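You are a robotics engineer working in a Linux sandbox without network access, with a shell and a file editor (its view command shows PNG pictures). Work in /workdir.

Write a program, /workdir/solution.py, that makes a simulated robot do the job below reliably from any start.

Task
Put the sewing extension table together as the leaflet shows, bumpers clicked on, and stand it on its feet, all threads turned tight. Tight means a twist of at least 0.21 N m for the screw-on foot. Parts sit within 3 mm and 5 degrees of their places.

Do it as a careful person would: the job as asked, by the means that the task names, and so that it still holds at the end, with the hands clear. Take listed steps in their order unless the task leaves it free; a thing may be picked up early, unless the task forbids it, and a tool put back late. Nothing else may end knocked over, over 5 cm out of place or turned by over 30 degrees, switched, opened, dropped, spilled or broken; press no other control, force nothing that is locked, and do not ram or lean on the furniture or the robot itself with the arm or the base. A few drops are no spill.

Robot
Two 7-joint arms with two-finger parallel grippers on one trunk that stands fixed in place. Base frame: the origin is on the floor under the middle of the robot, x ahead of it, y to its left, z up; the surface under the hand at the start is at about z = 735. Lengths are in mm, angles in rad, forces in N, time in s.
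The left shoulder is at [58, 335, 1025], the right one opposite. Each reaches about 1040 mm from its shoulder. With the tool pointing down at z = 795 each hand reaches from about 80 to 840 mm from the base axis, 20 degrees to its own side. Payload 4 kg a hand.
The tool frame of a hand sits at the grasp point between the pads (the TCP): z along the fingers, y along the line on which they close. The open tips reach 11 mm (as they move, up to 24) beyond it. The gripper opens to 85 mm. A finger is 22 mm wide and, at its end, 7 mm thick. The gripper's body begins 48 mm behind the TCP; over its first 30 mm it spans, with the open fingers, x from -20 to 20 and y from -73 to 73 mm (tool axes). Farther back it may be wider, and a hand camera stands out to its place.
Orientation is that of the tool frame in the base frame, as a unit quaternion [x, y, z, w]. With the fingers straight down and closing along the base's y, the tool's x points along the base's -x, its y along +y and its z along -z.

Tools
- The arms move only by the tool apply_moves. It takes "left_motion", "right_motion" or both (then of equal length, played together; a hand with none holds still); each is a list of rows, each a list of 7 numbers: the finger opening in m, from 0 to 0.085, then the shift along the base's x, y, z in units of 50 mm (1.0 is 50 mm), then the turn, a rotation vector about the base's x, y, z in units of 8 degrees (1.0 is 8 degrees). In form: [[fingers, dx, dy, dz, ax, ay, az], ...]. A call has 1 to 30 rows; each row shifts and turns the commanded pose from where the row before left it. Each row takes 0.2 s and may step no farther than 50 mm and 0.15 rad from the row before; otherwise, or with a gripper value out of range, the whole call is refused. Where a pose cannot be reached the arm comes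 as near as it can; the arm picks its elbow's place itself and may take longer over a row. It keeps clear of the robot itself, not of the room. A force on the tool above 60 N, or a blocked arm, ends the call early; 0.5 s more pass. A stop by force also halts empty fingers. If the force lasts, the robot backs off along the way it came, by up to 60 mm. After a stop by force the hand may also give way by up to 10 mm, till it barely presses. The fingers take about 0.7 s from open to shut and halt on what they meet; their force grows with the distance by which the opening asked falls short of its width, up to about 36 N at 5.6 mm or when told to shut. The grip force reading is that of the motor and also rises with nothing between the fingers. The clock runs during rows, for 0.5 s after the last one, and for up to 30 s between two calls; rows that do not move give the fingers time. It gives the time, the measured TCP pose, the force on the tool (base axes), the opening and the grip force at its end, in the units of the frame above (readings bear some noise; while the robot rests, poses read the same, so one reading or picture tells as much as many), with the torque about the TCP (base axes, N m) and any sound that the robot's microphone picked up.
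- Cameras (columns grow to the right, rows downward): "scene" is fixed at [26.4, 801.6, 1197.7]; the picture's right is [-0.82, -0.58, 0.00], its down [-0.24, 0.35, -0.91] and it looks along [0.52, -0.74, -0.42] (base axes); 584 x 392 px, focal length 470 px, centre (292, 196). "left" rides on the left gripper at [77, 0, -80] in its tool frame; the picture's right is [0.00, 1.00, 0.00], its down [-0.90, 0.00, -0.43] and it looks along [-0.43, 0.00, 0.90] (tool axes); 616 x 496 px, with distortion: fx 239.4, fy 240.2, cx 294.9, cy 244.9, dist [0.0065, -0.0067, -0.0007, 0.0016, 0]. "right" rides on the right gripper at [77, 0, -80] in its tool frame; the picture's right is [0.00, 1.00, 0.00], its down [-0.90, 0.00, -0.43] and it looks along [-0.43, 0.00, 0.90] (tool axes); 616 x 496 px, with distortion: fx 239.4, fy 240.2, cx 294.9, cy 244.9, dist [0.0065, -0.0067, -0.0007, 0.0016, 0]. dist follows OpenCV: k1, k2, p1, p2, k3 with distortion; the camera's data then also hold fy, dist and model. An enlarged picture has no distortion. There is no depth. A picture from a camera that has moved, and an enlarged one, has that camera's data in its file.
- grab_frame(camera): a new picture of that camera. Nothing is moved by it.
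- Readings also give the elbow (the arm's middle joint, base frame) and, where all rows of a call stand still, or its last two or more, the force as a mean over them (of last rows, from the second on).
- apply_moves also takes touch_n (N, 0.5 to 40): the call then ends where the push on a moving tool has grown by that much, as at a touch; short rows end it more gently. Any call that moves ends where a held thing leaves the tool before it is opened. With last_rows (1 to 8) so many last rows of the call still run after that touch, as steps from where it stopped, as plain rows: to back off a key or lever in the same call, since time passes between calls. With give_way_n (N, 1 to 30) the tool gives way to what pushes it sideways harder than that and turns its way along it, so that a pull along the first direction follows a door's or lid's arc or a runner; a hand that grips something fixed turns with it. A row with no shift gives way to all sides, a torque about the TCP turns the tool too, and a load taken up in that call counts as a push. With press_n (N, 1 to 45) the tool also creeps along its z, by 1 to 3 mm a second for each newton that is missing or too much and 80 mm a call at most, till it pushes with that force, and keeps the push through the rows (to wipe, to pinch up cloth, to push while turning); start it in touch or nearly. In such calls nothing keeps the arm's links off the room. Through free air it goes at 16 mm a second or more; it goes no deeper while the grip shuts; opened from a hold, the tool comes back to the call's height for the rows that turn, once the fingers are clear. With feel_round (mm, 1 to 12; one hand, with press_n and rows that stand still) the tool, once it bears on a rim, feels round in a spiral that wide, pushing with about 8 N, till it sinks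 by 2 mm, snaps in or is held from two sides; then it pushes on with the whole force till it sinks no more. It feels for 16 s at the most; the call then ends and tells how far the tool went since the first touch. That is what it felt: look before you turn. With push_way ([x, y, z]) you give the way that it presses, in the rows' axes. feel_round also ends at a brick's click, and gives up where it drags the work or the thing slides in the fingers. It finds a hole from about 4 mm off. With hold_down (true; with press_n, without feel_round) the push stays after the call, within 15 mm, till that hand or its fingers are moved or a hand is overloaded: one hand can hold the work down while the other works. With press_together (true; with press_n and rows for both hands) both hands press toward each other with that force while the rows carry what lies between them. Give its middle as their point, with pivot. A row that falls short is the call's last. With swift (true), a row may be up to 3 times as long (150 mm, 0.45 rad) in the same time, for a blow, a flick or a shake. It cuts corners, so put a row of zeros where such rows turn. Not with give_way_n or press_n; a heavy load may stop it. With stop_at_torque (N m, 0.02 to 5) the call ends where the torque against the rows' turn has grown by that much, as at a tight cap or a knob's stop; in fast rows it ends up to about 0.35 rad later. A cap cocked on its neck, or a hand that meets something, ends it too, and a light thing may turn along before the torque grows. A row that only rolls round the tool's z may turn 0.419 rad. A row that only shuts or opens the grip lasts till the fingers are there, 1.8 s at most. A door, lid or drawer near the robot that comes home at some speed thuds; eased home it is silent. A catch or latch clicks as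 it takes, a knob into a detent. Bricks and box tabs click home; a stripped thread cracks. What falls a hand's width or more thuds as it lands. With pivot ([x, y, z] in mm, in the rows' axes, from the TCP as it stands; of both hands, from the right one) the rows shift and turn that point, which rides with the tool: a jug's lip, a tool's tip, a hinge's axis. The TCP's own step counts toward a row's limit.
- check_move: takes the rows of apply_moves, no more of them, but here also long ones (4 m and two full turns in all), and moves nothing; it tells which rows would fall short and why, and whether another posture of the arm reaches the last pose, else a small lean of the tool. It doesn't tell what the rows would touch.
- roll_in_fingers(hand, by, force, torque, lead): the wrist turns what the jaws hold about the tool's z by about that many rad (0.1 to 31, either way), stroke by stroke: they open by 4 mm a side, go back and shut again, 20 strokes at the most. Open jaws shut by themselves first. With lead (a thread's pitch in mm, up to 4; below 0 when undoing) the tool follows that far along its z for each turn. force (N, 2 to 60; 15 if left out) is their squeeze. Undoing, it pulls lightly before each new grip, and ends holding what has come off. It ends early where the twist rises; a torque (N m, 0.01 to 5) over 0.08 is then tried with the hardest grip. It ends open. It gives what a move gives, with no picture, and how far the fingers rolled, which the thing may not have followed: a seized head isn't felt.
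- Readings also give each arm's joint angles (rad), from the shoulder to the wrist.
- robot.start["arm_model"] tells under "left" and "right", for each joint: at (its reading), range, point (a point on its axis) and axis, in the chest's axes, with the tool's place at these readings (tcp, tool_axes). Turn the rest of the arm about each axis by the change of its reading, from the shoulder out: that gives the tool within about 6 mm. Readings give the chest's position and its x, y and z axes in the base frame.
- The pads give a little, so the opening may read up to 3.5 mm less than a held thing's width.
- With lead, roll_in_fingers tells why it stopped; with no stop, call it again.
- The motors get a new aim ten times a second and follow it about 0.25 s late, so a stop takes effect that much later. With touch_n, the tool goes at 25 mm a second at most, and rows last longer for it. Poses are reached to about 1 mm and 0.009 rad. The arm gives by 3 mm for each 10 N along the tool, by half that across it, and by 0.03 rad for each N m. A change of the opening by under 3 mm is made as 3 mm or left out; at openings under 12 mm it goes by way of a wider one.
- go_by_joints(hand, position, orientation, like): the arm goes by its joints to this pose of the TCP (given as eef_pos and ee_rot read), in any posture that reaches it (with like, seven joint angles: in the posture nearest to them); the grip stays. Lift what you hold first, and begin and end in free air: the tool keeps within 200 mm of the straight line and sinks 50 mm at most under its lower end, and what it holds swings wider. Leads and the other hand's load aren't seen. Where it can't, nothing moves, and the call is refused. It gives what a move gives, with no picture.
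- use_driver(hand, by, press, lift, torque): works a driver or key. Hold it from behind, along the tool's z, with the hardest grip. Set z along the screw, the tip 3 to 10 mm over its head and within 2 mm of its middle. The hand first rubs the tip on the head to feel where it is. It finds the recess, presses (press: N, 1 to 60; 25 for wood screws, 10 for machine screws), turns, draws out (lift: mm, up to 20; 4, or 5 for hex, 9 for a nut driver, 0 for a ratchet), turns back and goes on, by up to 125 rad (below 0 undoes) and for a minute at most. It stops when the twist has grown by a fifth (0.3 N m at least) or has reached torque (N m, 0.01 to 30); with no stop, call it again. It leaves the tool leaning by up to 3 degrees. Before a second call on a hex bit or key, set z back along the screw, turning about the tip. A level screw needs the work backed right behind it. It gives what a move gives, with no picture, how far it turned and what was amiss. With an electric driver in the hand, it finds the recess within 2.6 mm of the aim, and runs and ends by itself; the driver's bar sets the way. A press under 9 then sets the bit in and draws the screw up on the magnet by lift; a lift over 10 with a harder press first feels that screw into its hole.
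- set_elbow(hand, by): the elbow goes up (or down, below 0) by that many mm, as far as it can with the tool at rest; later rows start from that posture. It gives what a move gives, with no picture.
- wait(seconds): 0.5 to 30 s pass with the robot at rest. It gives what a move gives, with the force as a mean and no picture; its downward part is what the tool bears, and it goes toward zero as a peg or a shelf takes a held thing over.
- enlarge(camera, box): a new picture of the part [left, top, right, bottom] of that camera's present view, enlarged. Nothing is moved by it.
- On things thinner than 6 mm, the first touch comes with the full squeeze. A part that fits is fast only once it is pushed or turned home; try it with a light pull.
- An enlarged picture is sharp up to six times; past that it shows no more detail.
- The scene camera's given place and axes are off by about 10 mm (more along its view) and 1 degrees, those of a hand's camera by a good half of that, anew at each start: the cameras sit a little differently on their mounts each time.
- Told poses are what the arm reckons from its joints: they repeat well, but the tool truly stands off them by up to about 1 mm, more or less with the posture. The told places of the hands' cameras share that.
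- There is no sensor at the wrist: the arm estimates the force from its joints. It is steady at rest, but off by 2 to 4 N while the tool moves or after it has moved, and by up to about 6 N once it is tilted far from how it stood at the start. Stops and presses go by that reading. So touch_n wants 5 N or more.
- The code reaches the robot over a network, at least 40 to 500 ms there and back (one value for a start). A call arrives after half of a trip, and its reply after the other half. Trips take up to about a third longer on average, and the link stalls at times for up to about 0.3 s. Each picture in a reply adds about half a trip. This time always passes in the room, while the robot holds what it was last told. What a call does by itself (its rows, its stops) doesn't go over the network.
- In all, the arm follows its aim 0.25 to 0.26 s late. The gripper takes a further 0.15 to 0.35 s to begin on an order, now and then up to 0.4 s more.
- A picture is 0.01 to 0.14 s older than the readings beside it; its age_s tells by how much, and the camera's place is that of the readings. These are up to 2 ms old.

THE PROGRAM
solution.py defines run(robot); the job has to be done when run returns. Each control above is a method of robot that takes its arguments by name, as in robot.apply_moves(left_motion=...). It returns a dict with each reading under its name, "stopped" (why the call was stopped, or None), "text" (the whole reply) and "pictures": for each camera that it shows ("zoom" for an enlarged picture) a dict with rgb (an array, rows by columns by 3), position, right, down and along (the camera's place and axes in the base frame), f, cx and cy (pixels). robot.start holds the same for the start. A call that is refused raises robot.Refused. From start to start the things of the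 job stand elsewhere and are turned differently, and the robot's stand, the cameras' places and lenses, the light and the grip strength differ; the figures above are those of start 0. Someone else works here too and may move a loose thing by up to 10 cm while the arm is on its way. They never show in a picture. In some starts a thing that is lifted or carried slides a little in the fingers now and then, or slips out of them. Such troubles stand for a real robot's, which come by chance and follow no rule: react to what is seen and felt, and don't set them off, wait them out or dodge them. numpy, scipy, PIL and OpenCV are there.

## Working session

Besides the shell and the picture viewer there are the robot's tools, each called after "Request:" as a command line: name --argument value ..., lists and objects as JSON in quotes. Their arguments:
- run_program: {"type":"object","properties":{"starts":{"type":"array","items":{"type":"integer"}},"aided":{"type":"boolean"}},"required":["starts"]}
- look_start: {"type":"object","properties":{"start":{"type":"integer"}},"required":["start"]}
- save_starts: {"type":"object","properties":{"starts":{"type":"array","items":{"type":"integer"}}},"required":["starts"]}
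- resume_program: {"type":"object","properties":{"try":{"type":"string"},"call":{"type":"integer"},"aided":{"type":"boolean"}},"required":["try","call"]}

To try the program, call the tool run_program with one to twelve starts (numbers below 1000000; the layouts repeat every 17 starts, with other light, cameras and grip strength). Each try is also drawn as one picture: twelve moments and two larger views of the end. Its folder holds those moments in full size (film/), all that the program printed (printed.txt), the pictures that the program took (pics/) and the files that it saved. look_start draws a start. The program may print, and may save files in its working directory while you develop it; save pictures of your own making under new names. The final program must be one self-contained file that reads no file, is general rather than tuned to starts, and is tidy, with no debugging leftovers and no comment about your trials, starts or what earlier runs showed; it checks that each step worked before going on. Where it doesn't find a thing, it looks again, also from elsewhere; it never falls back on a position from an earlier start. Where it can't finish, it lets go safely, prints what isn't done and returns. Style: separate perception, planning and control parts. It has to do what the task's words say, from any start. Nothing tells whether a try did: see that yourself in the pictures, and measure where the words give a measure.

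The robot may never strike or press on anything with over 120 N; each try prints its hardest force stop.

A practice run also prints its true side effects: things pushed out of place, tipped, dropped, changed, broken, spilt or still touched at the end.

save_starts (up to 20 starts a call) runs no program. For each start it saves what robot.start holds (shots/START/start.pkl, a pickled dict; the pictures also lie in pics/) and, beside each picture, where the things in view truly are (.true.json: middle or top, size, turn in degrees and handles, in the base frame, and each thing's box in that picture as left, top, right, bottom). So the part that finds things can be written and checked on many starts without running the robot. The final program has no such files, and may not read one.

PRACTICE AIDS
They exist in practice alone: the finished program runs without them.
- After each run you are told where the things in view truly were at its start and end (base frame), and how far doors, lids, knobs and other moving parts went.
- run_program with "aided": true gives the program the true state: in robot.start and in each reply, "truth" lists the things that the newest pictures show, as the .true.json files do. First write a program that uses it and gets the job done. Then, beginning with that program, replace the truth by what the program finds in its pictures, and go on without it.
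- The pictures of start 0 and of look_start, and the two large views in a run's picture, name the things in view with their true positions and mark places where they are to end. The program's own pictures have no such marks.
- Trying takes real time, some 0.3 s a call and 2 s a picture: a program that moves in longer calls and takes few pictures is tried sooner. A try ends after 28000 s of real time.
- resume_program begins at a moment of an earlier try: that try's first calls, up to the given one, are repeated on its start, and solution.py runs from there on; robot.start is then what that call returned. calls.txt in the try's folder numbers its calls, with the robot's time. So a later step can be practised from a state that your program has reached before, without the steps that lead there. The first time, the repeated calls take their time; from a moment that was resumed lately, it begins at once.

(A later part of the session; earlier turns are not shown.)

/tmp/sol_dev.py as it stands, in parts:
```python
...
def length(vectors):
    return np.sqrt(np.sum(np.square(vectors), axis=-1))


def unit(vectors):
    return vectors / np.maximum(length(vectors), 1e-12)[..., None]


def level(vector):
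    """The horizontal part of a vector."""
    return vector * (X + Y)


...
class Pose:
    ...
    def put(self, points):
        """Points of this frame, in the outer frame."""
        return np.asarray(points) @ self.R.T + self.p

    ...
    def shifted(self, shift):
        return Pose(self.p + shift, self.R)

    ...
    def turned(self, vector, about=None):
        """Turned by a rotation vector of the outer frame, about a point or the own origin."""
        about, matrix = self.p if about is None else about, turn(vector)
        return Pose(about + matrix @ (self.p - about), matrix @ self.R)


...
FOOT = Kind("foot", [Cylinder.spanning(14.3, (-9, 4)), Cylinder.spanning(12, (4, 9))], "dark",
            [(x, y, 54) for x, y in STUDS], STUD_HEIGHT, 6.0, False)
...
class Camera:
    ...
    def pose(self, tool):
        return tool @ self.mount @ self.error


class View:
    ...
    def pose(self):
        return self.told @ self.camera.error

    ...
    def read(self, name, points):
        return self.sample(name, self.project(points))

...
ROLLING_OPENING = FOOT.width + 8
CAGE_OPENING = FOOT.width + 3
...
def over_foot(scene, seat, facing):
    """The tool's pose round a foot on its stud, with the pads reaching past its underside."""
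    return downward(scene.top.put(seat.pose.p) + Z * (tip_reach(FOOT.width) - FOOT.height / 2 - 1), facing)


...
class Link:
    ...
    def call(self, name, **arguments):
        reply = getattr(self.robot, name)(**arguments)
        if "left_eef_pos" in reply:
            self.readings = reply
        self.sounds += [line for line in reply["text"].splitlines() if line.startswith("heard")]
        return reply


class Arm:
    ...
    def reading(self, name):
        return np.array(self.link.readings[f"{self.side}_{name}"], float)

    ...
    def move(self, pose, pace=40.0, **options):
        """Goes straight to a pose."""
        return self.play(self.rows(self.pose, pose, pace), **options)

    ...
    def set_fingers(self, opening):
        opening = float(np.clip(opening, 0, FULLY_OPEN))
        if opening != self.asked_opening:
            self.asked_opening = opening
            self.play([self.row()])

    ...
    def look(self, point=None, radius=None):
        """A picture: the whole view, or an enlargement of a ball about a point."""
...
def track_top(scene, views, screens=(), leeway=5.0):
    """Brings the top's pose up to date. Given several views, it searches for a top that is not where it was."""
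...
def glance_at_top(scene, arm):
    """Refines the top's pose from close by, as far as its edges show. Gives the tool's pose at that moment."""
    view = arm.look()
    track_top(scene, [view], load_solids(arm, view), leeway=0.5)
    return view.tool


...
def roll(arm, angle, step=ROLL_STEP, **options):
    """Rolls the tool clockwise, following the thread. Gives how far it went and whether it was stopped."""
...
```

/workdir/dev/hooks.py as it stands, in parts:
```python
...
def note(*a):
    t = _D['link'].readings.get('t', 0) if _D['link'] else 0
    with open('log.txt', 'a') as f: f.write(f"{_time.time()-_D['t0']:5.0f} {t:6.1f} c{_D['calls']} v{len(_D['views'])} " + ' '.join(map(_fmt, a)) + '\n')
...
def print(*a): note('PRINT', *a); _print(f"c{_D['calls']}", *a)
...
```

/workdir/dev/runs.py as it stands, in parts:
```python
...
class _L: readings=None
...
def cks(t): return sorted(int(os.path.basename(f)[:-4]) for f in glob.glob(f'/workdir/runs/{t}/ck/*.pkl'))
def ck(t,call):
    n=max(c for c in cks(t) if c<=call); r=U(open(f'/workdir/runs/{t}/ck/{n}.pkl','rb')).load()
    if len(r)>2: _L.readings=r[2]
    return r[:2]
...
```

```bash
cd /workdir && ls runs | tail -3 && cat runs/016_start19/log.txt | cut -c1-260
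```

```text
015_start22
015_start27
016_start19
  880  963.2 c502 v0 t: 963.2
left_eef_pos: [345.3, 76.0, 826.4]
left_ee_rot: [0.915, 0.404, 0.006, -0.004]
left_ft_force: [-1.9, 1.9, 2.0]
left_torque: [-0.03, -0.13, -0.02]
left_opening: 28.8
left_grip_force: 35.6
left_joint angles: [0.513, 0.529, -0.305, 2.019, 0.283, 0.635, -1.841]
left_elbow: [245.9, 232.0, 1389.0]
right_eef_pos: [516.0, -171.1, 826.5]
right_ee_rot: [0.466, 0.885, 0.001, -0.001]
right_ft_force: [-0.5, 1.4, -2.0]
right_torque: [-0.14, -0.08, -0.03]
right_opening: 31.7
right_grip_force: 0.4
right_joint angles: [0.297, 0.665, -0.052, 1.684, 0.042, 0.794, 1.805]
right_elbow: [310.0, -258.8, 1355.
  914  977.8 c514 v0 noise .5 [-0.01  0.   -0.02  0.08  0.02  0.01  0.03  0.02  0.02  0.    0.02  0.03]
  943  988.6 c518 v0 noise 2 [0.01 0.02 0.07 0.  ]
  949  990.9 c519 v0 t: 990.9
left_eef_pos: [345.3, 75.9, 826.3]
left_ee_rot: [0.915, 0.404, 0.004, -0.005]
left_ft_force: [-1.5, 1.5, 3.8]
left_mean force: [-0.98, 0.66, 2.77]
left_torque: [-0.09, -0.03, 0.0]
left_opening: 28.8
left_grip_force: 35.3
left_joint angles: [0.508, 0.531, -0.309, 2.018, 0.279, 0.639, -1.836]
left_elbow: [247.9, 232.1, 1388.9]
right_eef_pos: [516.0, -171.1, 826.4]
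right_ee_rot: [0.466, 0.885, 0.001, -0.001]
right_ft_force: [-0.1, 1.7, -2.2]
right_mean force: [-0.22, 1.61, -2.17]
right_torque: [-0.15, -0.04, -0.03]
right_opening: 31.7
right_grip_force: 0.1
right_joint angles: [0.297, 0.665, -0.052, 1.684, 0.042, 0.794, 1.805]
right_elbow: [310.0, -258.8, 1355.9]
left joints allow a turn about the tool's z of: [5.76, -2.618]
chest position: [-0.1, 0.2, 1024.8]
chest axes: [[1.0, 0.0, 0.0], [0.0, 1.0, 0.0], [0.0, 0.0, 1.0]]
  950  990.9 c520 v0 [('top', [432.0, -47.0, 778.0], -91.0), ('foot', [348.0, 79.0, 813.0], 145.0)] P[345.3  75.9 826.3] z[ 0.    0.01 -1.  ] yaw 47.64 28.80 35.3
  973  998.2 c527 v0 0 P[345.   76.1 826.1] z[ 0.    0.01 -1.  ] yaw 41.94 T 0.11 0.03 F [ 0.  -0.1  1.7] [-0.1  1.6 -2.2] 28.80 [('top', [432.0, -47.0, 778.0], -91.0), ('foot', [348.0, 79.0, 813.0], 139.0)]
  993 1005.5 c534 v0 1 P[345.4  75.5 826.3] z[ 0.01  0.01 -1.  ] yaw 36.11 T -0.06 0.06 F [-0.5 -0.7  1.7] [-0.3  1.5 -2.1] 28.80 [('top', [433.0, -48.0, 778.0], -91.0), ('foot', [349.0, 78.0, 813.0], 134.0)]
 1012 1012.8 c541 v0 2 P[345.4  75.7 826.2] z[ 0.01  0.01 -1.  ] yaw 30.27 T -0.00 0.04 F [-0.4  0.8  3.2] [-0.2  1.6 -2.1] 28.30 [('top', [433.0, -49.0, 778.0], -91.0), ('foot', [349.0, 77.0, 813.0], 131.0)]
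 1031 1020.1 c548 v0 3 P[345.3  75.8 826.1] z[ 0.01  0.01 -1.  ] yaw 24.60 T -0.02 0.09 F [0. 0. 3.] [-0.2  1.7 -2.2] 28.30 [('top', [433.0, -49.0, 778.0], -91.0), ('foot', [350.0, 77.0, 813.0], 129.0)]
 1050 1027.4 c555 v0 4 P[345.3  76.  826. ] z[ 0.01  0.01 -1.  ] yaw 19.11 T 0.15 0.10 F [-0.1  0.2  0.2] [-0.4  1.5 -2.2] 28.30 [('top', [433.0, -49.0, 778.0], -91.0), ('foot', [350.0, 77.0, 813.0], 125.0)]
 1069 1035.5 c562 v0 5 P[345.6  75.4 826.1] z[ 0.01  0.01 -1.  ] yaw 13.44 T 0.15 0.05 F [-0.2  0.1  0.5] [-1.   1.2 -2.3] 28.80 [('top', [434.0, -50.0, 778.0], -91.0), ('foot', [351.0, 77.0, 813.0], 123.0)]
 1083 1042.8 c569 v0 6 P[345.7  75.6 826.2] z[ 0.01  0.   -1.  ] yaw 7.80 T 0.12 0.12 F [ 0.4 -0.6  0.3] [-1.   1.1 -2.3] 28.80 [('top', [434.0, -50.0, 778.0], -91.0), ('foot', [352.0, 76.0, 813.0], 118.0)]
 1097 1050.1 c576 v0 7 P[345.8  75.2 826.1] z[ 0.01  0.   -1.  ] yaw 2.06 T 0.16 0.10 F [1.6 1.  1.4] [-0.6  1.2 -2.1] 28.80 [('top', [435.0, -51.0, 778.0], -91.0), ('foot', [352.0, 75.0, 813.0], 115.0)]
 1114 1057.4 c583 v0 8 P[345.4  75.6 826.1] z[ 0.01  0.   -1.  ] yaw -3.67 T -0.01 0.12 F [-0.7 -0.9  2.1] [-0.6  1.5 -2.1] 28.30 [('top', [435.0, -52.0, 778.0], -91.0), ('foot', [353.0, 75.0, 813.0], 115.0)]
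 1131 1064.9 c590 v0 9 P[345.   75.9 826.2] z[ 0.01 -0.   -1.  ] yaw -9.18 T 0.32 0.14 F [-0.4 -0.2  1. ] [-0.9  1.1 -2.2] 28.30 [('top', [436.0, -52.0, 778.0], -91.0), ('foot', [353.0, 74.0, 813.0], 114.0)]
 1149 1072.2 c597 v0 10 P[345.3  75.8 826.1] z[ 0.01  0.   -1.  ] yaw -15.18 T 0.24 0.07 F [1.5 0.  1. ] [-1.   0.9 -2.5] 28.80 [('top', [437.0, -53.0, 778.0], -91.0), ('foot', [354.0, 73.0, 813.0], 114.0)]
 1168 1079.5 c604 v0 11 P[345.4  75.7 826.1] z[ 0.01 -0.   -1.  ] yaw -21.09 T 0.15 0.12 F [-0.8  0.3  1.9] [-0.8  1.3 -2.2] 28.80 [('top', [437.0, -55.0, 778.0], -91.0), ('foot', [355.0, 72.0, 813.0], 114.0)]
 1187 1086.8 c611 v0 12 P[345.8  75.5 826.7] z[ 0.01  0.   -1.  ] yaw -27.07 T -0.14 0.07 F [-1.1 -0.8  1.7] [-0.2  1.8 -2.1] 28.30 [('top', [438.0, -56.0, 778.0], -91.0), ('foot', [355.0, 70.0, 813.0], 114.0)]
 1204 1094.1 c618 v0 13 P[345.3  75.6 826.8] z[ 0.02  0.   -1.  ] yaw -32.52 T 0.06 0.10 F [-0.9 -0.3  0.5] [-0.4  1.8 -2.2] 28.30 [('top', [439.0, -57.0, 778.0], -91.0), ('foot', [355.0, 69.0, 813.0], 114.0)]
 1223 1101.4 c625 v0 14 P[345.5  75.5 826.9] z[ 0.02 -0.   -1.  ] yaw -38.43 T -0.13 0.06 F [-0.4 -0.4  0.9] [-1.   1.2 -2.2] 28.30 [('top', [438.0, -57.0, 778.0], -91.0), ('foot', [355.0, 69.0, 813.0], 114.0)]
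 1238 1108.7 c632 v0 15 P[345.5  75.6 826.6] z[ 0.01 -0.   -1.  ] yaw -44.31 T -0.03 0.12 F [-0.7  0.1  1.5] [-0.4  1.7 -2. ] 28.30 [('top', [438.0, -59.0, 778.0], -90.0), ('foot', [354.0, 67.0, 813.0], 115.0)]
 1256 1116.0 c639 v0 16 P[345.2  75.4 826.9] z[ 0.01 -0.01 -1.  ] yaw -49.54 T 0.21 0.16 F [ 1.6 -0.2  1.6] [-0.3  1.3 -2.6] 28.10 [('top', [439.0, -60.0, 778.0], -90.0), ('foot', [354.0, 65.0, 813.0], 114.0)]
 1274 1123.2 c646 v0 17 P[345.2  75.3 827.2] z[ 0.01 -0.01 -1.  ] yaw -55.54 T 0.09 0.04 F [-0.4  1.5  0.1] [-0.3  1.5 -2.4] 24.50 [('top', [441.0, -65.0, 778.0], -90.0), ('foot', [356.0, 60.0, 813.0], 115.0)]
 1276 1124.5 c647 v0   stopped apply_moves stopped in row 1 (left hand): the held thing left the tool; the commanded pose is now the measured one
 1281 1130.6 c653 v0 18 P[345.8  74.7 827.7] z[ 0.01 -0.01 -1.  ] yaw -61.34 T 0.10 0.00 F [ 0.6 -0.5  1.7] [-0.2  1.2 -2.6] 0.00 [('top', [447.0, -71.0, 778.0], -88.0), ('foot', [357.0, 51.0, 813.0], 117.0)]
 1286 1138.6 c660 v0 19 P[345.5  75.6 827.1] z[ 0.01 -0.01 -1.  ] yaw -67.16 T 0.11 0.01 F [-0.3 -0.8  2.5] [-0.2  1.2 -2.5] 0.00 [('top', [447.0, -71.0, 778.0], -88.0), ('foot', [357.0, 51.0, 813.0], 117.0)]
 1292 1145.9 c667 v0 20 P[345.8  75.5 827.2] z[ 0.01 -0.01 -1.  ] yaw -72.92 T 0.14 0.01 F [-0.4 -1.4  1.3] [-0.3  1.2 -2.5] 0.00 [('top', [447.0, -71.0, 778.0], -88.0), ('foot', [357.0, 51.0, 813.0], 117.0)]
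 1297 1153.2 c674 v0 21 P[345.7  75.4 826.5] z[ 0.01 -0.01 -1.  ] yaw -78.72 T -0.17 0.01 F [ 0.7 -0.4  2. ] [-0.4  1.2 -2.5] 0.00 [('top', [447.0, -71.0, 778.0], -88.0), ('foot', [357.0, 51.0, 813.0], 117.0)]
 1306 1169.6 c688 v0 open -0.17 0.02 [('top', [447.0, -71.0, 778.0], -88.0), ('foot', [357.0, 51.0, 813.0], 117.0)]
 1306 1169.6 c688 v0 END
```

```bash
cd /workdir
cut -c1-220 runs/009_start4/printed.txt | tail -70
```

```text
cage t 205.9 [404.1, 16.2, 775.7] F [-0.2, -0.4, -0.4] T [-0.02, -0.06, 0.09] op 33.9 0.2  dt 2 
roll -1.50 yaw 69.1 2.8s dt 1.5 829.1 -0.02 [-1.6, 0.7, -0.1] [-0.2, -0.4, -0.5] 38.1 [1.513, -1.941] [] None
grip t 211.4 [403.9, 16.3, 775.6] F [-0.51, -0.48, -0.21] T [0.12, -0.08, 0.2] op 21.9 43.9  dt 3 
roll -0.60 yaw 103.2 1.5s dt 4.8 829.2 0.11 [-2.1, -0.3, -0.8] [-1.2, -0.2, -0.2] 38.1 [1.527, -2.527] [] None
roll 0.15 yaw 94.5 0.9s dt 3.3 829.1 0.15 [-0.2, 2.0, 0.4] [-0.4, -1.1, 1.7] 28.5 [1.503, -2.391] [] None
roll 0.15 yaw 85.8 1.2s dt 4.1 829.1 0.01 [-1.5, 0.5, 0.4] [0.1, -0.7, -0.9] 28.5 [1.477, -2.255] [] None
roll 0.15 yaw 77.4 0.8s dt 3.7 829.0 -0.04 [-1.7, 1.4, -0.2] [-0.3, 1.2, -0.2] 28.5 [1.45, -2.124] [] None
roll 0.15 yaw 68.9 1.0s dt 4.0 829.0 0.11 [-0.7, 0.5, 0.1] [0.0, 0.3, -2.9] 28.5 [1.436, -1.986] [] None
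roll 0.15 yaw 60.2 1.2s dt 3.7 829.0 0.17 [-1.0, 1.1, 0.2] [-0.6, 0.9, -1.3] 28.5 [1.407, -1.852] [] None
roll 0.15 yaw 51.7 0.9s dt 3.5 828.9 -0.03 [-1.3, 0.9, -0.5] [-0.7, -0.4, -1.7] 28.5 [1.377, -1.723] [] None
roll 0.15 yaw 42.9 0.9s dt 3.9 828.8 0.21 [-0.5, 0.0, -0.6] [-0.4, -1.2, -1.2] 28.5 [1.346, -1.59] [] None
roll 0.15 yaw 34.3 1.4s dt 4.6 828.8 0.06 [-2.7, -0.1, 1.0] [-0.3, -2.1, -0.7] 28.5 [1.326, -1.45] [] None
roll 0.15 yaw 25.7 0.9s dt 3.9 828.8 0.08 [-1.4, 1.8, 0.5] [0.5, -0.3, -1.6] 28.5 [1.293, -1.323] [] None
roll 0.15 yaw 17.2 0.8s dt 3.9 828.7 0.13 [-1.3, 1.1, 0.1] [1.1, 0.7, -1.6] 28.5 [1.258, -1.199] [] None
roll 0.15 yaw 8.7 1.3s dt 4.1 828.7 0.19 [-2.5, 0.5, 1.2] [-0.1, -0.6, -1.4] 28.5 [1.223, -1.073] [] None
roll 0.15 yaw 0.1 0.9s dt 4.3 828.7 0.17 [-1.6, 0.9, 0.2] [1.3, 0.0, -1.1] 28.5 [1.201, -0.939] [] None
roll 0.15 yaw -8.3 0.9s dt 5.4 828.6 0.15 [-0.8, 1.4, 1.5] [0.7, 0.7, -1.8] 28.5 [1.162, -0.817] [] None
roll 0.15 yaw -17.0 1.2s dt 5.2 828.6 0.12 [-0.4, 0.2, 1.3] [-0.2, -1.2, -2.4] 28.5 [1.122, -0.695] [] None
roll 0.15 yaw -25.7 0.9s dt 4.6 828.6 0.32 [-0.5, 1.5, -0.9] [0.0, -1.3, -1.2] 28.5 [1.082, -0.572] [] None
roll 0.15 yaw -34.0 0.9s dt 4.3 828.6 0.32 [1.0, 3.1, -0.3] [0.0, -1.6, -0.1] 28.5 [1.042, -0.459] [] None
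roll 0.15 yaw -42.4 1.2s dt 6.3 828.6 0.5 [-1.7, 1.8, 0.7] [-0.8, 0.0, 0.4] 28.5 [1.014, -0.332] [] None
roll 0.15 yaw -51.0 0.9s dt 5.5 828.5 0.48 [-0.5, 1.0, 2.6] [-2.3, -0.1, -1.0] 28.5 [0.97, -0.213] [] None
roll 0.15 yaw -59.5 0.9s dt 5.7 828.5 0.47 [-0.3, 1.7, -0.3] [-2.6, -0.9, -1.2] 28.5 [0.923, -0.096] [] None
roll 0.15 yaw -67.9 1.2s dt 6.3 828.6 0.58 [-0.1, 1.4, -0.2] [-2.5, 0.3, -1.4] 28.5 [0.894, 0.026] [] None
roll 0.15 yaw -76.2 0.9s dt 4.8 828.6 0.43 [0.0, 2.1, 0.3] [-1.8, 0.1, -1.7] 28.5 [0.852, 0.138] [] None
roll 0.15 yaw -84.8 0.9s dt 4.5 828.5 0.68 [-0.4, 0.3, 0.9] [-2.2, 0.2, -1.7] 28.5 [0.801, 0.26] [] None
roll 0.15 yaw -93.6 1.3s dt 5.8 828.5 0.67 [1.0, 0.6, -0.8] [-2.4, 0.1, -1.6] 28.5 [0.754, 0.377] [] None
roll 0.15 yaw -101.9 0.9s dt 4.5 828.5 0.31 [0.7, 1.3, 1.3] [-2.8, -0.1, -1.9] 28.8 [0.73, 0.503] [] None
roll 0.15 yaw -111.0 0.9s dt 4.2 828.5 0.41 [-1.1, 1.8, -0.5] [0.1, -1.4, -1.7] 28.8 [0.682, 0.621] [] None
roll 0.15 yaw -119.7 1.2s dt 4.8 828.5 0.12 [0.6, 3.0, -0.7] [-1.7, -2.7, 0.4] 28.5 [0.634, 0.735] [] None
roll 0.15 yaw -127.7 0.9s dt 5.2 828.5 0.63 [-0.9, 3.9, -0.1] [-0.4, -2.2, 0.3] 28.8 [0.588, 0.843] [] None
roll 0.15 yaw -136.2 0.9s dt 4.0 828.5 0.97 [0.3, 4.0, -0.3] [-1.9, -2.5, 2.0] 28.8 [0.564, 0.97] [] None
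roll 0.15 yaw -145.0 1.2s dt 5.4 828.5 0.66 [-0.3, 4.1, -0.4] [-1.1, -3.8, 0.7] 28.8 [0.513, 1.091] [] None
roll 0.15 yaw -153.4 0.9s dt 4.7 828.5 0.78 [0.2, 2.7, 0.1] [-1.6, -4.3, 1.0] 28.5 [0.468, 1.197] [] None
roll 0.15 yaw -162.2 0.9s dt 4.7 828.5 0.59 [1.6, 3.9, 1.1] [-1.6, -4.0, -0.5] 28.8 [0.417, 1.316] [] None
roll 0.15 yaw -171.2 1.2s dt 5.5 828.7 0.26 [0.2, 1.3, 0.0] [-2.6, -3.8, -1.1] 28.8 [0.374, 1.424] [] None
roll 0.15 yaw -179.8 0.9s dt 4.5 828.5 0.55 [1.8, 1.8, 0.5] [-2.8, -2.8, -1.4] 28.5 [0.353, 1.56] [] None
roll 0.15 yaw 172.2 1.0s dt 4.8 828.6 0.82 [1.4, 3.3, 0.7] [-2.2, -1.8, -0.9] 28.8 [0.302, 1.674] [] None
roll 0.15 yaw 163.3 1.1s dt 4.8 828.6 0.59 [0.6, 3.2, 0.5] [-2.6, -2.1, -1.9] 28.5 [0.257, 1.782] [] None
roll 0.15 yaw 154.5 1.2s dt 5.7 828.5 0.7 [0.9, 3.3, 0.7] [-2.2, -1.4, -1.7] 28.8 [0.209, 1.895] [] None
```

```bash
cd /workdir && cat > dev/xlib.py <<'EOF'
L,Rr=arms
link=L.link
def tq(arm,n=4,sec=0.5):
    v=[]
    for _ in range(n):
        link.call('wait',seconds=sec); v.append(arm.reading('torque')[2])
    return np.array(v)
def tru(arm):
    r=link.call('grab_frame',camera=arm.side); out=[]
    for t in r.get('truth') or []:
        c=t['centre']
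        if 'foot' in t['name'] and length(level(np.array(c,float)-arm.pose.p))<30: out.append(f"foot {c} {t['yaw']}")
        if 'table top' in t['name']: out.append(f"top {c[:2]} {t['yaw']}")
    return ' '.join(out)
EOF
cat > dev/x2.py <<'EOF'
exec(open('/workdir/dev/xlib.py').read(),globals())
L.asked_opening=0.0; Rr.asked_opening=CAGE_OPENING
L.set_fingers(ROLLING_OPENING+4)
glance_at_top(scene,L); track_top(scene,[L.look()])
seat=[s for s in scene.seats if s.kind is FOOT][0]
away=unit(level(Rr.pose.p-L.pose.p))
mid=over_foot(scene,seat,away if L.pose.x@away>0 else -away)
note('now',L.pose,'mid',mid,tru(L))
Rr.set_fingers(0); note('holder',Rr.opening,Rr.reading('ft_force'),tru(L))
def stroke(a,n=4):
    L.move(mid.turned(a/2*Z)); L.set_fingers(0); idle=tq(L,2)
    roll(L,a,0.07); t0=L.reading('torque')[2]; v=tq(L,n); F=L.reading('ft_force'),Rr.reading('ft_force'); op=L.opening
    L.set_fingers(ROLLING_OPENING); w=tq(L,2)
    note(f'stroke {a} idle {idle.mean():.2f} rel {w.mean():.2f} net',t0-w.mean(),v-w.mean(),op,*F,tru(L))
stroke(-1.0); stroke(-1.0)
for i in range(11): stroke(0.5)
EOF
echo '{"try":"015_start19","call":502,"ck":432,"do":"/workdir/dev/x2.py"}' > dev/resume.json
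```

```text
(no output)
```

Request:
resume_program --try "015_start19" --call 502 --aided true

```text
start 19: the program ran to its end; ended at 1193 s after 175 calls; force stops 0; side effects: ext foot1 is still touched; picture: runs/017_start19/film.png
truly, at the start (base frame, mm): extension table top middle [430.0, -50.0, 778.0], turned -90.0 degrees; table brace middle [587.0, -6.0, 748.0], turned -91.0 degrees; table brace middle [430.0, -255.0, 748.0], turned 1.0 degrees; table leg middle [304.0, 376.0, 758.0], turned -38.0 degrees; table leg middle [471.0, -488.0, 758.0], turned -122.0 degrees; table leg middle [588.0, 306.0, 767.0], turned 47.0 degrees; table leg middle [597.0, -292.0, 767.0], turned -89.0 degrees; red bumper middle [292.0, 273.0, 752.0], turned -132.0 degrees; red bumper middle [317.0, -428.0, 752.0], turned 174.0 degrees; screw-on foot middle [422.0, 145.0, 753.0], turned 109.0 degrees; screw-on foot middle [567.0, -394.0, 753.0], turned 50.0 degrees; screw-on foot middle [273.0, 226.0, 753.0], turned -80.0 degrees; screw-on foot middle [387.0, -366.0, 753.0], turned 71.0 degrees; assembly board middle [430.0, -50.0, 739.0], turned -90.0 degrees; leaflet middle [758.0, -74.0, 868.0], turned -93.0 degrees
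truly, at the end (base frame, mm): extension table top middle [433.0, -47.0, 778.0], turned -90.0 degrees; table brace middle [348.0, -47.0, 754.0], turned -91.0 degrees; table brace middle [518.0, -47.0, 754.0], turned 90.0 degrees; table leg middle [347.0, -171.0, 781.0], turned -163.0 degrees; table leg middle [349.0, 78.0, 781.0], turned -19.0 degrees; table leg middle [519.0, 77.0, 781.0], turned 30.0 degrees; table leg middle [516.0, -173.0, 781.0], turned -66.0 degrees; red bumper middle [404.0, -85.0, 758.0], turned 92.0 degrees; red bumper middle [460.0, -85.0, 758.0], turned -127.0 degrees; screw-on foot middle [519.0, 77.0, 818.0], turned 60.0 degrees; screw-on foot middle [517.0, -173.0, 818.0], turned 20.0 degrees; screw-on foot middle [349.0, 79.0, 813.0], turned 117.0 degrees; screw-on foot middle [347.0, -171.0, 818.0], turned 159.0 degrees; assembly board middle [430.0, -50.0, 739.0], turned -90.0 degrees; leaflet middle [758.0, -74.0, 868.0], turned -93.0 degrees
```

```bash
cd /workdir; cut -c1-260 runs/017_start19/log.txt
```

```text
   15  964.5 c504 v1 top <[430.64 -46.57 750.23] tilt [ 0. -0.] m0.60 c3.8 n155 d0.38> [-0.26 -0.12 -0.09] -0.18
   16  964.5 c505 v2 top <[430.84 -47.3  749.65] tilt [0. 0.] m0.99 c11.3 n255 d0.31> [-0.07 -0.85 -0.68] -1.40
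   17  964.5 c506 v2 now P[345.4  75.6 826.5] z[ 0.01  0.01 -1.  ] yaw 47.64 mid P[348.29  79.34 826.22] z[-0. -0. -1.] yaw 124.66 top [432.0, -47.0] -91.0 foot [349.0, 79.0, 813.0] 144.0
   20  967.1 c508 v2 holder 28.30 [-1.5 -0.2 -2. ] top [432.0, -47.0] -91.0 foot [349.0, 79.0, 813.0] 144.0
   65  986.1 c521 v2 stroke -1.0 idle 0.06 rel 0.04 net 0.04 [ 0.04  0.01 -0.01  0.02] 28.80 [0.1 0.1 1.2] [-0.4  0.7 -2.1] top [432.0, -47.0] -90.0 foot [348.0, 79.0, 813.0] -159.0
  104 1005.4 c534 v2 stroke -1.0 idle 0.19 rel -0.08 net -0.01 [-0.01  0.02  0.02  0.  ] 28.30 [-0.2 -0.6  2.1] [ 0.2  0.6 -1.9] top [433.0, -47.0] -91.0 foot [349.0, 79.0, 813.0] -101.0
  138 1021.6 c547 v2 stroke 0.5 idle 0.11 rel 0.01 net 0.04 [-0.   -0.01 -0.    0.01] 28.30 [-0.8  0.   1.7] [ 0.3  0.4 -2. ] top [433.0, -47.0] -91.0 foot [349.0, 79.0, 813.0] -130.0
  173 1038.5 c560 v2 stroke 0.5 idle -0.03 rel 0.00 net 0.03 [ 0.04  0.02 -0.   -0.  ] 28.80 [-0.1  0.4  1.5] [ 0.4  0.5 -2. ] top [433.0, -47.0] -90.0 foot [349.0, 79.0, 813.0] -159.0
  207 1055.2 c573 v2 stroke 0.5 idle 0.09 rel 0.01 net 0.03 [ 0.    0.   -0.02  0.02] 28.30 [ 0.4 -2.1  1.2] [ 0.   0.2 -2.4] top [433.0, -47.0] -91.0 foot [349.0, 79.0, 813.0] 172.0
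  248 1072.0 c586 v2 stroke 0.5 idle 0.05 rel -0.04 net 0.20 [0.18 0.2  0.22 0.1 ] 28.30 [-1.3 -0.9  3.4] [ 0.3  0.2 -1.8] top [433.0, -47.0] -90.0 foot [349.0, 79.0, 813.0] 143.0
  289 1089.1 c599 v2 stroke 0.5 idle 0.17 rel -0.08 net 0.30 [0.06 0.07 0.01 0.17] 28.30 [ 0.  -0.6  1.9] [ 0.3  0.1 -2.1] top [433.0, -47.0] -91.0 foot [349.0, 79.0, 813.0] 126.0
  326 1106.4 c612 v2 stroke 0.5 idle 0.13 rel 0.11 net 0.12 [ 0.1  -0.05  0.09 -0.3 ] 28.80 [ 0.1 -1.2  0.5] [ 0.2  0.  -2.2] top [433.0, -47.0] -91.0 foot [349.0, 79.0, 813.0] 118.0
  363 1123.5 c625 v2 stroke 0.5 idle 0.08 rel 0.01 net 0.14 [ 0.08 -0.03  0.1   0.1 ] 28.80 [-0.3 -1.   2.5] [ 0.2  0.  -2.2] top [433.0, -47.0] -91.0 foot [349.0, 79.0, 813.0] 117.0
  397 1140.8 c638 v2 stroke 0.5 idle 0.29 rel -0.03 net 0.25 [ 0.05  0.   -0.27  0.02] 28.80 [-1.4 -0.9  0.9] [ 0.1  0.2 -2.1] top [433.0, -47.0] -91.0 foot [349.0, 79.0, 813.0] 117.0
  428 1159.0 c651 v2 stroke 0.5 idle 0.10 rel -0.07 net -0.07 [ 0.22  0.11 -0.07  0.1 ] 28.80 [-1.9 -1.   1.6] [ 0.6 -0.1 -2. ] top [433.0, -47.0] -91.0 foot [349.0, 79.0, 813.0] 117.0
  457 1175.8 c664 v2 stroke 0.5 idle -0.12 rel -0.06 net 0.19 [ 0.08 -0.23 -0.21 -0.1 ] 28.80 [0.5 1.2 1.5] [-0.4 -0.5 -1.9] top [433.0, -47.0] -90.0 foot [349.0, 79.0, 813.0] 117.0
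  489 1192.7 c677 v2 stroke 0.5 idle 0.12 rel -0.03 net 0.17 [ 0.02 -0.09  0.15 -0.08] 28.80 [-0.5  1.1  1.3] [-0.4 -0.6 -1.6] top [433.0, -47.0] -90.0 foot [349.0, 79.0, 813.0] 117.0
  489 1192.7 c677 v2 END
```

```bash
cd /workdir && cat > dev/x3.py <<'EOF'
exec(open('/workdir/dev/xlib.py').read(),globals())
L.asked_opening=0.0; Rr.asked_opening=CAGE_OPENING
L.set_fingers(ROLLING_OPENING+4)
track_top(scene,[L.look()])
seat=[s for s in scene.seats if s.kind is FOOT][0]
away=unit(level(Rr.pose.p-L.pose.p))
mid=over_foot(scene,seat,away if L.pose.x@away>0 else -away)
Rr.set_fingers(0)
def pic(): L.look(scene.top.put(seat.pose.p),22)
def stroke(a,step=0.15,dz=0,n=2):
    L.move(mid.turned(a/2*Z).shifted(dz*Z)); pic(); L.set_fingers(0)
    roll(L,a,step); t0=L.reading('torque')[2]; v=tq(L,n); op=L.opening; g=L.reading('grip_force')
    L.set_fingers(ROLLING_OPENING); w=tq(L,1)
    note(f'stroke {a} step {step} dz {dz} net',t0-w.mean(),v-w.mean(),op,g,tru(L))
def rif(by,torque):
    L.move(mid); pic()
    r=link.call('roll_in_fingers',hand='left',by=by,torque=torque,lead=1.25,force=15)
    L.asked_opening=L.opening
    note('RIF',by,torque,r['stopped'],[l for l in r['text'].split('\n') if not l.startswith(('right','chest','left_e','left_j'))],L.pose,tru(L))
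stroke(-1.3)
rif(3,0.3); rif(3,0.3); rif(2,0.5)
stroke(0.6); stroke(0.6,dz=2.5); stroke(0.6,dz=5); stroke(0.6,dz=-3); stroke(0.8,step=0.41); stroke(0.6,step=0.02)
L.move(mid); pic()
EOF
echo '{"try":"015_start19","call":502,"ck":432,"do":"/workdir/dev/x3.py"}' > dev/resume.json; grep -h -o "taken .*" runs/01[35]*/log.txt | head -0; python3 - <<'EOF'
import sys; sys.path.insert(0,'/workdir/dev')
from runs import *
import runs
for t in ('015_start19','015_start20','015_start22','015_start27'):
    g=[]
    for c in cks(t):
        scene,arms=ck(t,c)
        for a in arms:
            if a.load: g.append((a.side[0],float(runs._L.readings[a.side+'_grip_force'])))
    print(t,g[:8])
EOF
```

```text
015_start19 [('r', 35.8), ('r', 35.7), ('r', 35.9), ('r', 36.4), ('l', 35.6), ('l', 35.7), ('l', 35.8), ('r', 35.6)]
015_start20 [('r', 42.2), ('l', 42.1), ('l', 41.5), ('l', 42.1), ('r', 41.5), ('l', 41.3), ('l', 42.0), ('l', 42.4)]
015_start22 [('l', 30.2), ('r', 29.2), ('l', 30.1), ('r', 29.6), ('l', 29.2), ('l', 30.1), ('r', 29.6), ('r', 29.9)]
015_start27 [('l', 29.1), ('r', 30.2), ('l', 29.7), ('l', 29.6), ('l', 30.6), ('l', 29.8), ('r', 29.8), ('l', 28.9)]
```

Request:
resume_program --try "015_start19" --call 502 --aided true

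```text
start 19: the program ran to its end; ended at 1113 s after 81 calls; force stops 0; side effects: ext foot1 is still touched; picture: runs/018_start19/film.png
truly, at the start (base frame, mm): extension table top middle [430.0, -50.0, 778.0], turned -90.0 degrees; table brace middle [587.0, -6.0, 748.0], turned -91.0 degrees; table brace middle [430.0, -255.0, 748.0], turned 1.0 degrees; table leg middle [304.0, 376.0, 758.0], turned -38.0 degrees; table leg middle [471.0, -488.0, 758.0], turned -122.0 degrees; table leg middle [588.0, 306.0, 767.0], turned 47.0 degrees; table leg middle [597.0, -292.0, 767.0], turned -89.0 degrees; red bumper middle [292.0, 273.0, 752.0], turned -132.0 degrees; red bumper middle [317.0, -428.0, 752.0], turned 174.0 degrees; screw-on foot middle [422.0, 145.0, 753.0], turned 109.0 degrees; screw-on foot middle [567.0, -394.0, 753.0], turned 50.0 degrees; screw-on foot middle [273.0, 226.0, 753.0], turned -80.0 degrees; screw-on foot middle [387.0, -366.0, 753.0], turned 71.0 degrees; assembly board middle [430.0, -50.0, 739.0], turned -90.0 degrees; leaflet middle [758.0, -74.0, 868.0], turned -93.0 degrees
truly, at the end (base frame, mm): extension table top middle [433.0, -47.0, 778.0], turned -91.0 degrees; table brace middle [348.0, -47.0, 754.0], turned -91.0 degrees; table brace middle [518.0, -48.0, 754.0], turned 90.0 degrees; table leg middle [346.0, -171.0, 781.0], turned -163.0 degrees; table leg middle [349.0, 78.0, 781.0], turned -19.0 degrees; table leg middle [519.0, 77.0, 781.0], turned 30.0 degrees; table leg middle [516.0, -173.0, 781.0], turned -66.0 degrees; red bumper middle [404.0, -85.0, 758.0], turned 92.0 degrees; red bumper middle [460.0, -85.0, 758.0], turned -127.0 degrees; screw-on foot middle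 [519.0, 77.0, 818.0], turned 60.0 degrees; screw-on foot middle [516.0, -173.0, 818.0], turned 20.0 degrees; screw-on foot middle [349.0, 79.0, 813.0], turned 113.0 degrees; screw-on foot middle [346.0, -171.0, 818.0], turned 159.0 degrees; assembly board middle [430.0, -50.0, 739.0], turned -90.0 degrees; leaflet middle [758.0, -74.0, 868.0], turned -93.0 degrees
```

```bash
cd /workdir; cut -c1-520 runs/018_start19/log.txt;  python3 dev/runs.py 018_start19 4 0.6 1 2 3 4 5 6 7 8
```

```text
   15  964.5 c504 v1 top <[430.87 -47.25 749.7 ] tilt [0. 0.] m0.98 c11.9 n255 d0.31> [-0.03 -0.8  -0.62] -1.40
   44  977.7 c514 v2 stroke -1.3 step 0.15 dz 0 net -0.02 [-0.03 -0.05] 28.30 35.8 top [433.0, -47.0] -91.0 foot [349.0, 79.0, 813.0] -141.0
   81  997.9 c517 v3   stopped roll_in_fingers the twist at the wrist rose to the torque asked for
   82  997.9 c518 v3 RIF 3 0.30 the twist at the wrist rose to the torque asked for ['t: 997.9', 'left_ft_force: [-0.2, -0.4, 1.8]', 'left_mean force: [-0.09, -0.41, 1.7]', 'left_torque: [0.02, 0.03, 0.08]', 'left_opening: 43.2', 'left_grip_force: 0.1', 'fingers rolled: 1.798', 'strokes: 3', 'stopped: the twist at the wrist rose to the torque asked for'] P[348.8  80.3 825.4] z[ 0.  0. -1.] yaw 67.57 top [433.0, -47.0] -91.0 foot [349.0, 79.0, 813.0] 127.0
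  116 1015.0 c521 v4   stopped roll_in_fingers the twist at the wrist rose to the torque asked for
  117 1015.0 c522 v4 RIF 3 0.30 the twist at the wrist rose to the torque asked for ['t: 1015.0', 'left_ft_force: [-1.4, -0.3, 1.5]', 'left_mean force: [-1.5, -0.17, 1.57]', 'left_torque: [0.09, -0.02, -0.08]', 'left_opening: 43.2', 'left_grip_force: 0.1', 'fingers rolled: 0.017', 'strokes: 2', 'stopped: the twist at the wrist rose to the torque asked for'] P[348.6  79.9 827. ] z[ 0.  0. -1.] yaw 110.78 top [433.0, -47.0] -91.0 foot [349.0, 79.0, 813.0] 127.0
  163 1036.0 c526 v5 RIF 2 0.50 None ['t: 1036.0', 'left_ft_force: [0.7, -0.5, 1.1]', 'left_mean force: [-0.02, -0.2, 1.28]', 'left_torque: [0.07, 0.2, 0.06]', 'left_opening: 43.2', 'left_grip_force: 0.0', 'fingers rolled: 2.007', 'strokes: 3'] P[349.   79.9 825.9] z[-0.  0. -1.] yaw 11.02 top [434.0, -46.0] -91.0 foot [352.0, 81.0, 813.0] 114.0
  196 1050.6 c535 v6 stroke 0.6 step 0.15 dz 0 net 0.19 [-0.19  0.11] 28.80 36.1 top [433.0, -47.0] -91.0 foot [350.0, 79.0, 813.0] 114.0
  222 1062.0 c544 v7 stroke 0.6 step 0.15 dz 2.5 net 0.18 [ 0.03 -0.13] 28.80 36.1 top [433.0, -47.0] -90.0 foot [349.0, 79.0, 813.0] 114.0
  244 1072.8 c553 v8 stroke 0.6 step 0.15 dz 5 net 0.27 [-0.13 -0.12] 28.80 35.7 top [433.0, -47.0] -91.0 foot [349.0, 79.0, 813.0] 114.0
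  270 1083.5 c562 v9 stroke 0.6 step 0.15 dz -3 net 0.23 [-0.05  0.09] 28.80 36.2 top [433.0, -47.0] -91.0 foot [349.0, 79.0, 813.0] 114.0
  306 1094.4 c571 v10 stroke 0.8 step 0.41 dz 0 net 0.09 [ 0.06 -0.16] 28.30 35.7 top [432.0, -47.0] -90.0 foot [348.0, 78.0, 813.0] 114.0
  346 1110.8 c581 v11 stroke 0.6 step 0.02 dz 0 net 0.15 [ 0.14 -0.22] 28.80 35.7 top [433.0, -47.0] -91.0 foot [349.0, 79.0, 813.0] 113.0
  349 1112.5 c583 v12 END
```

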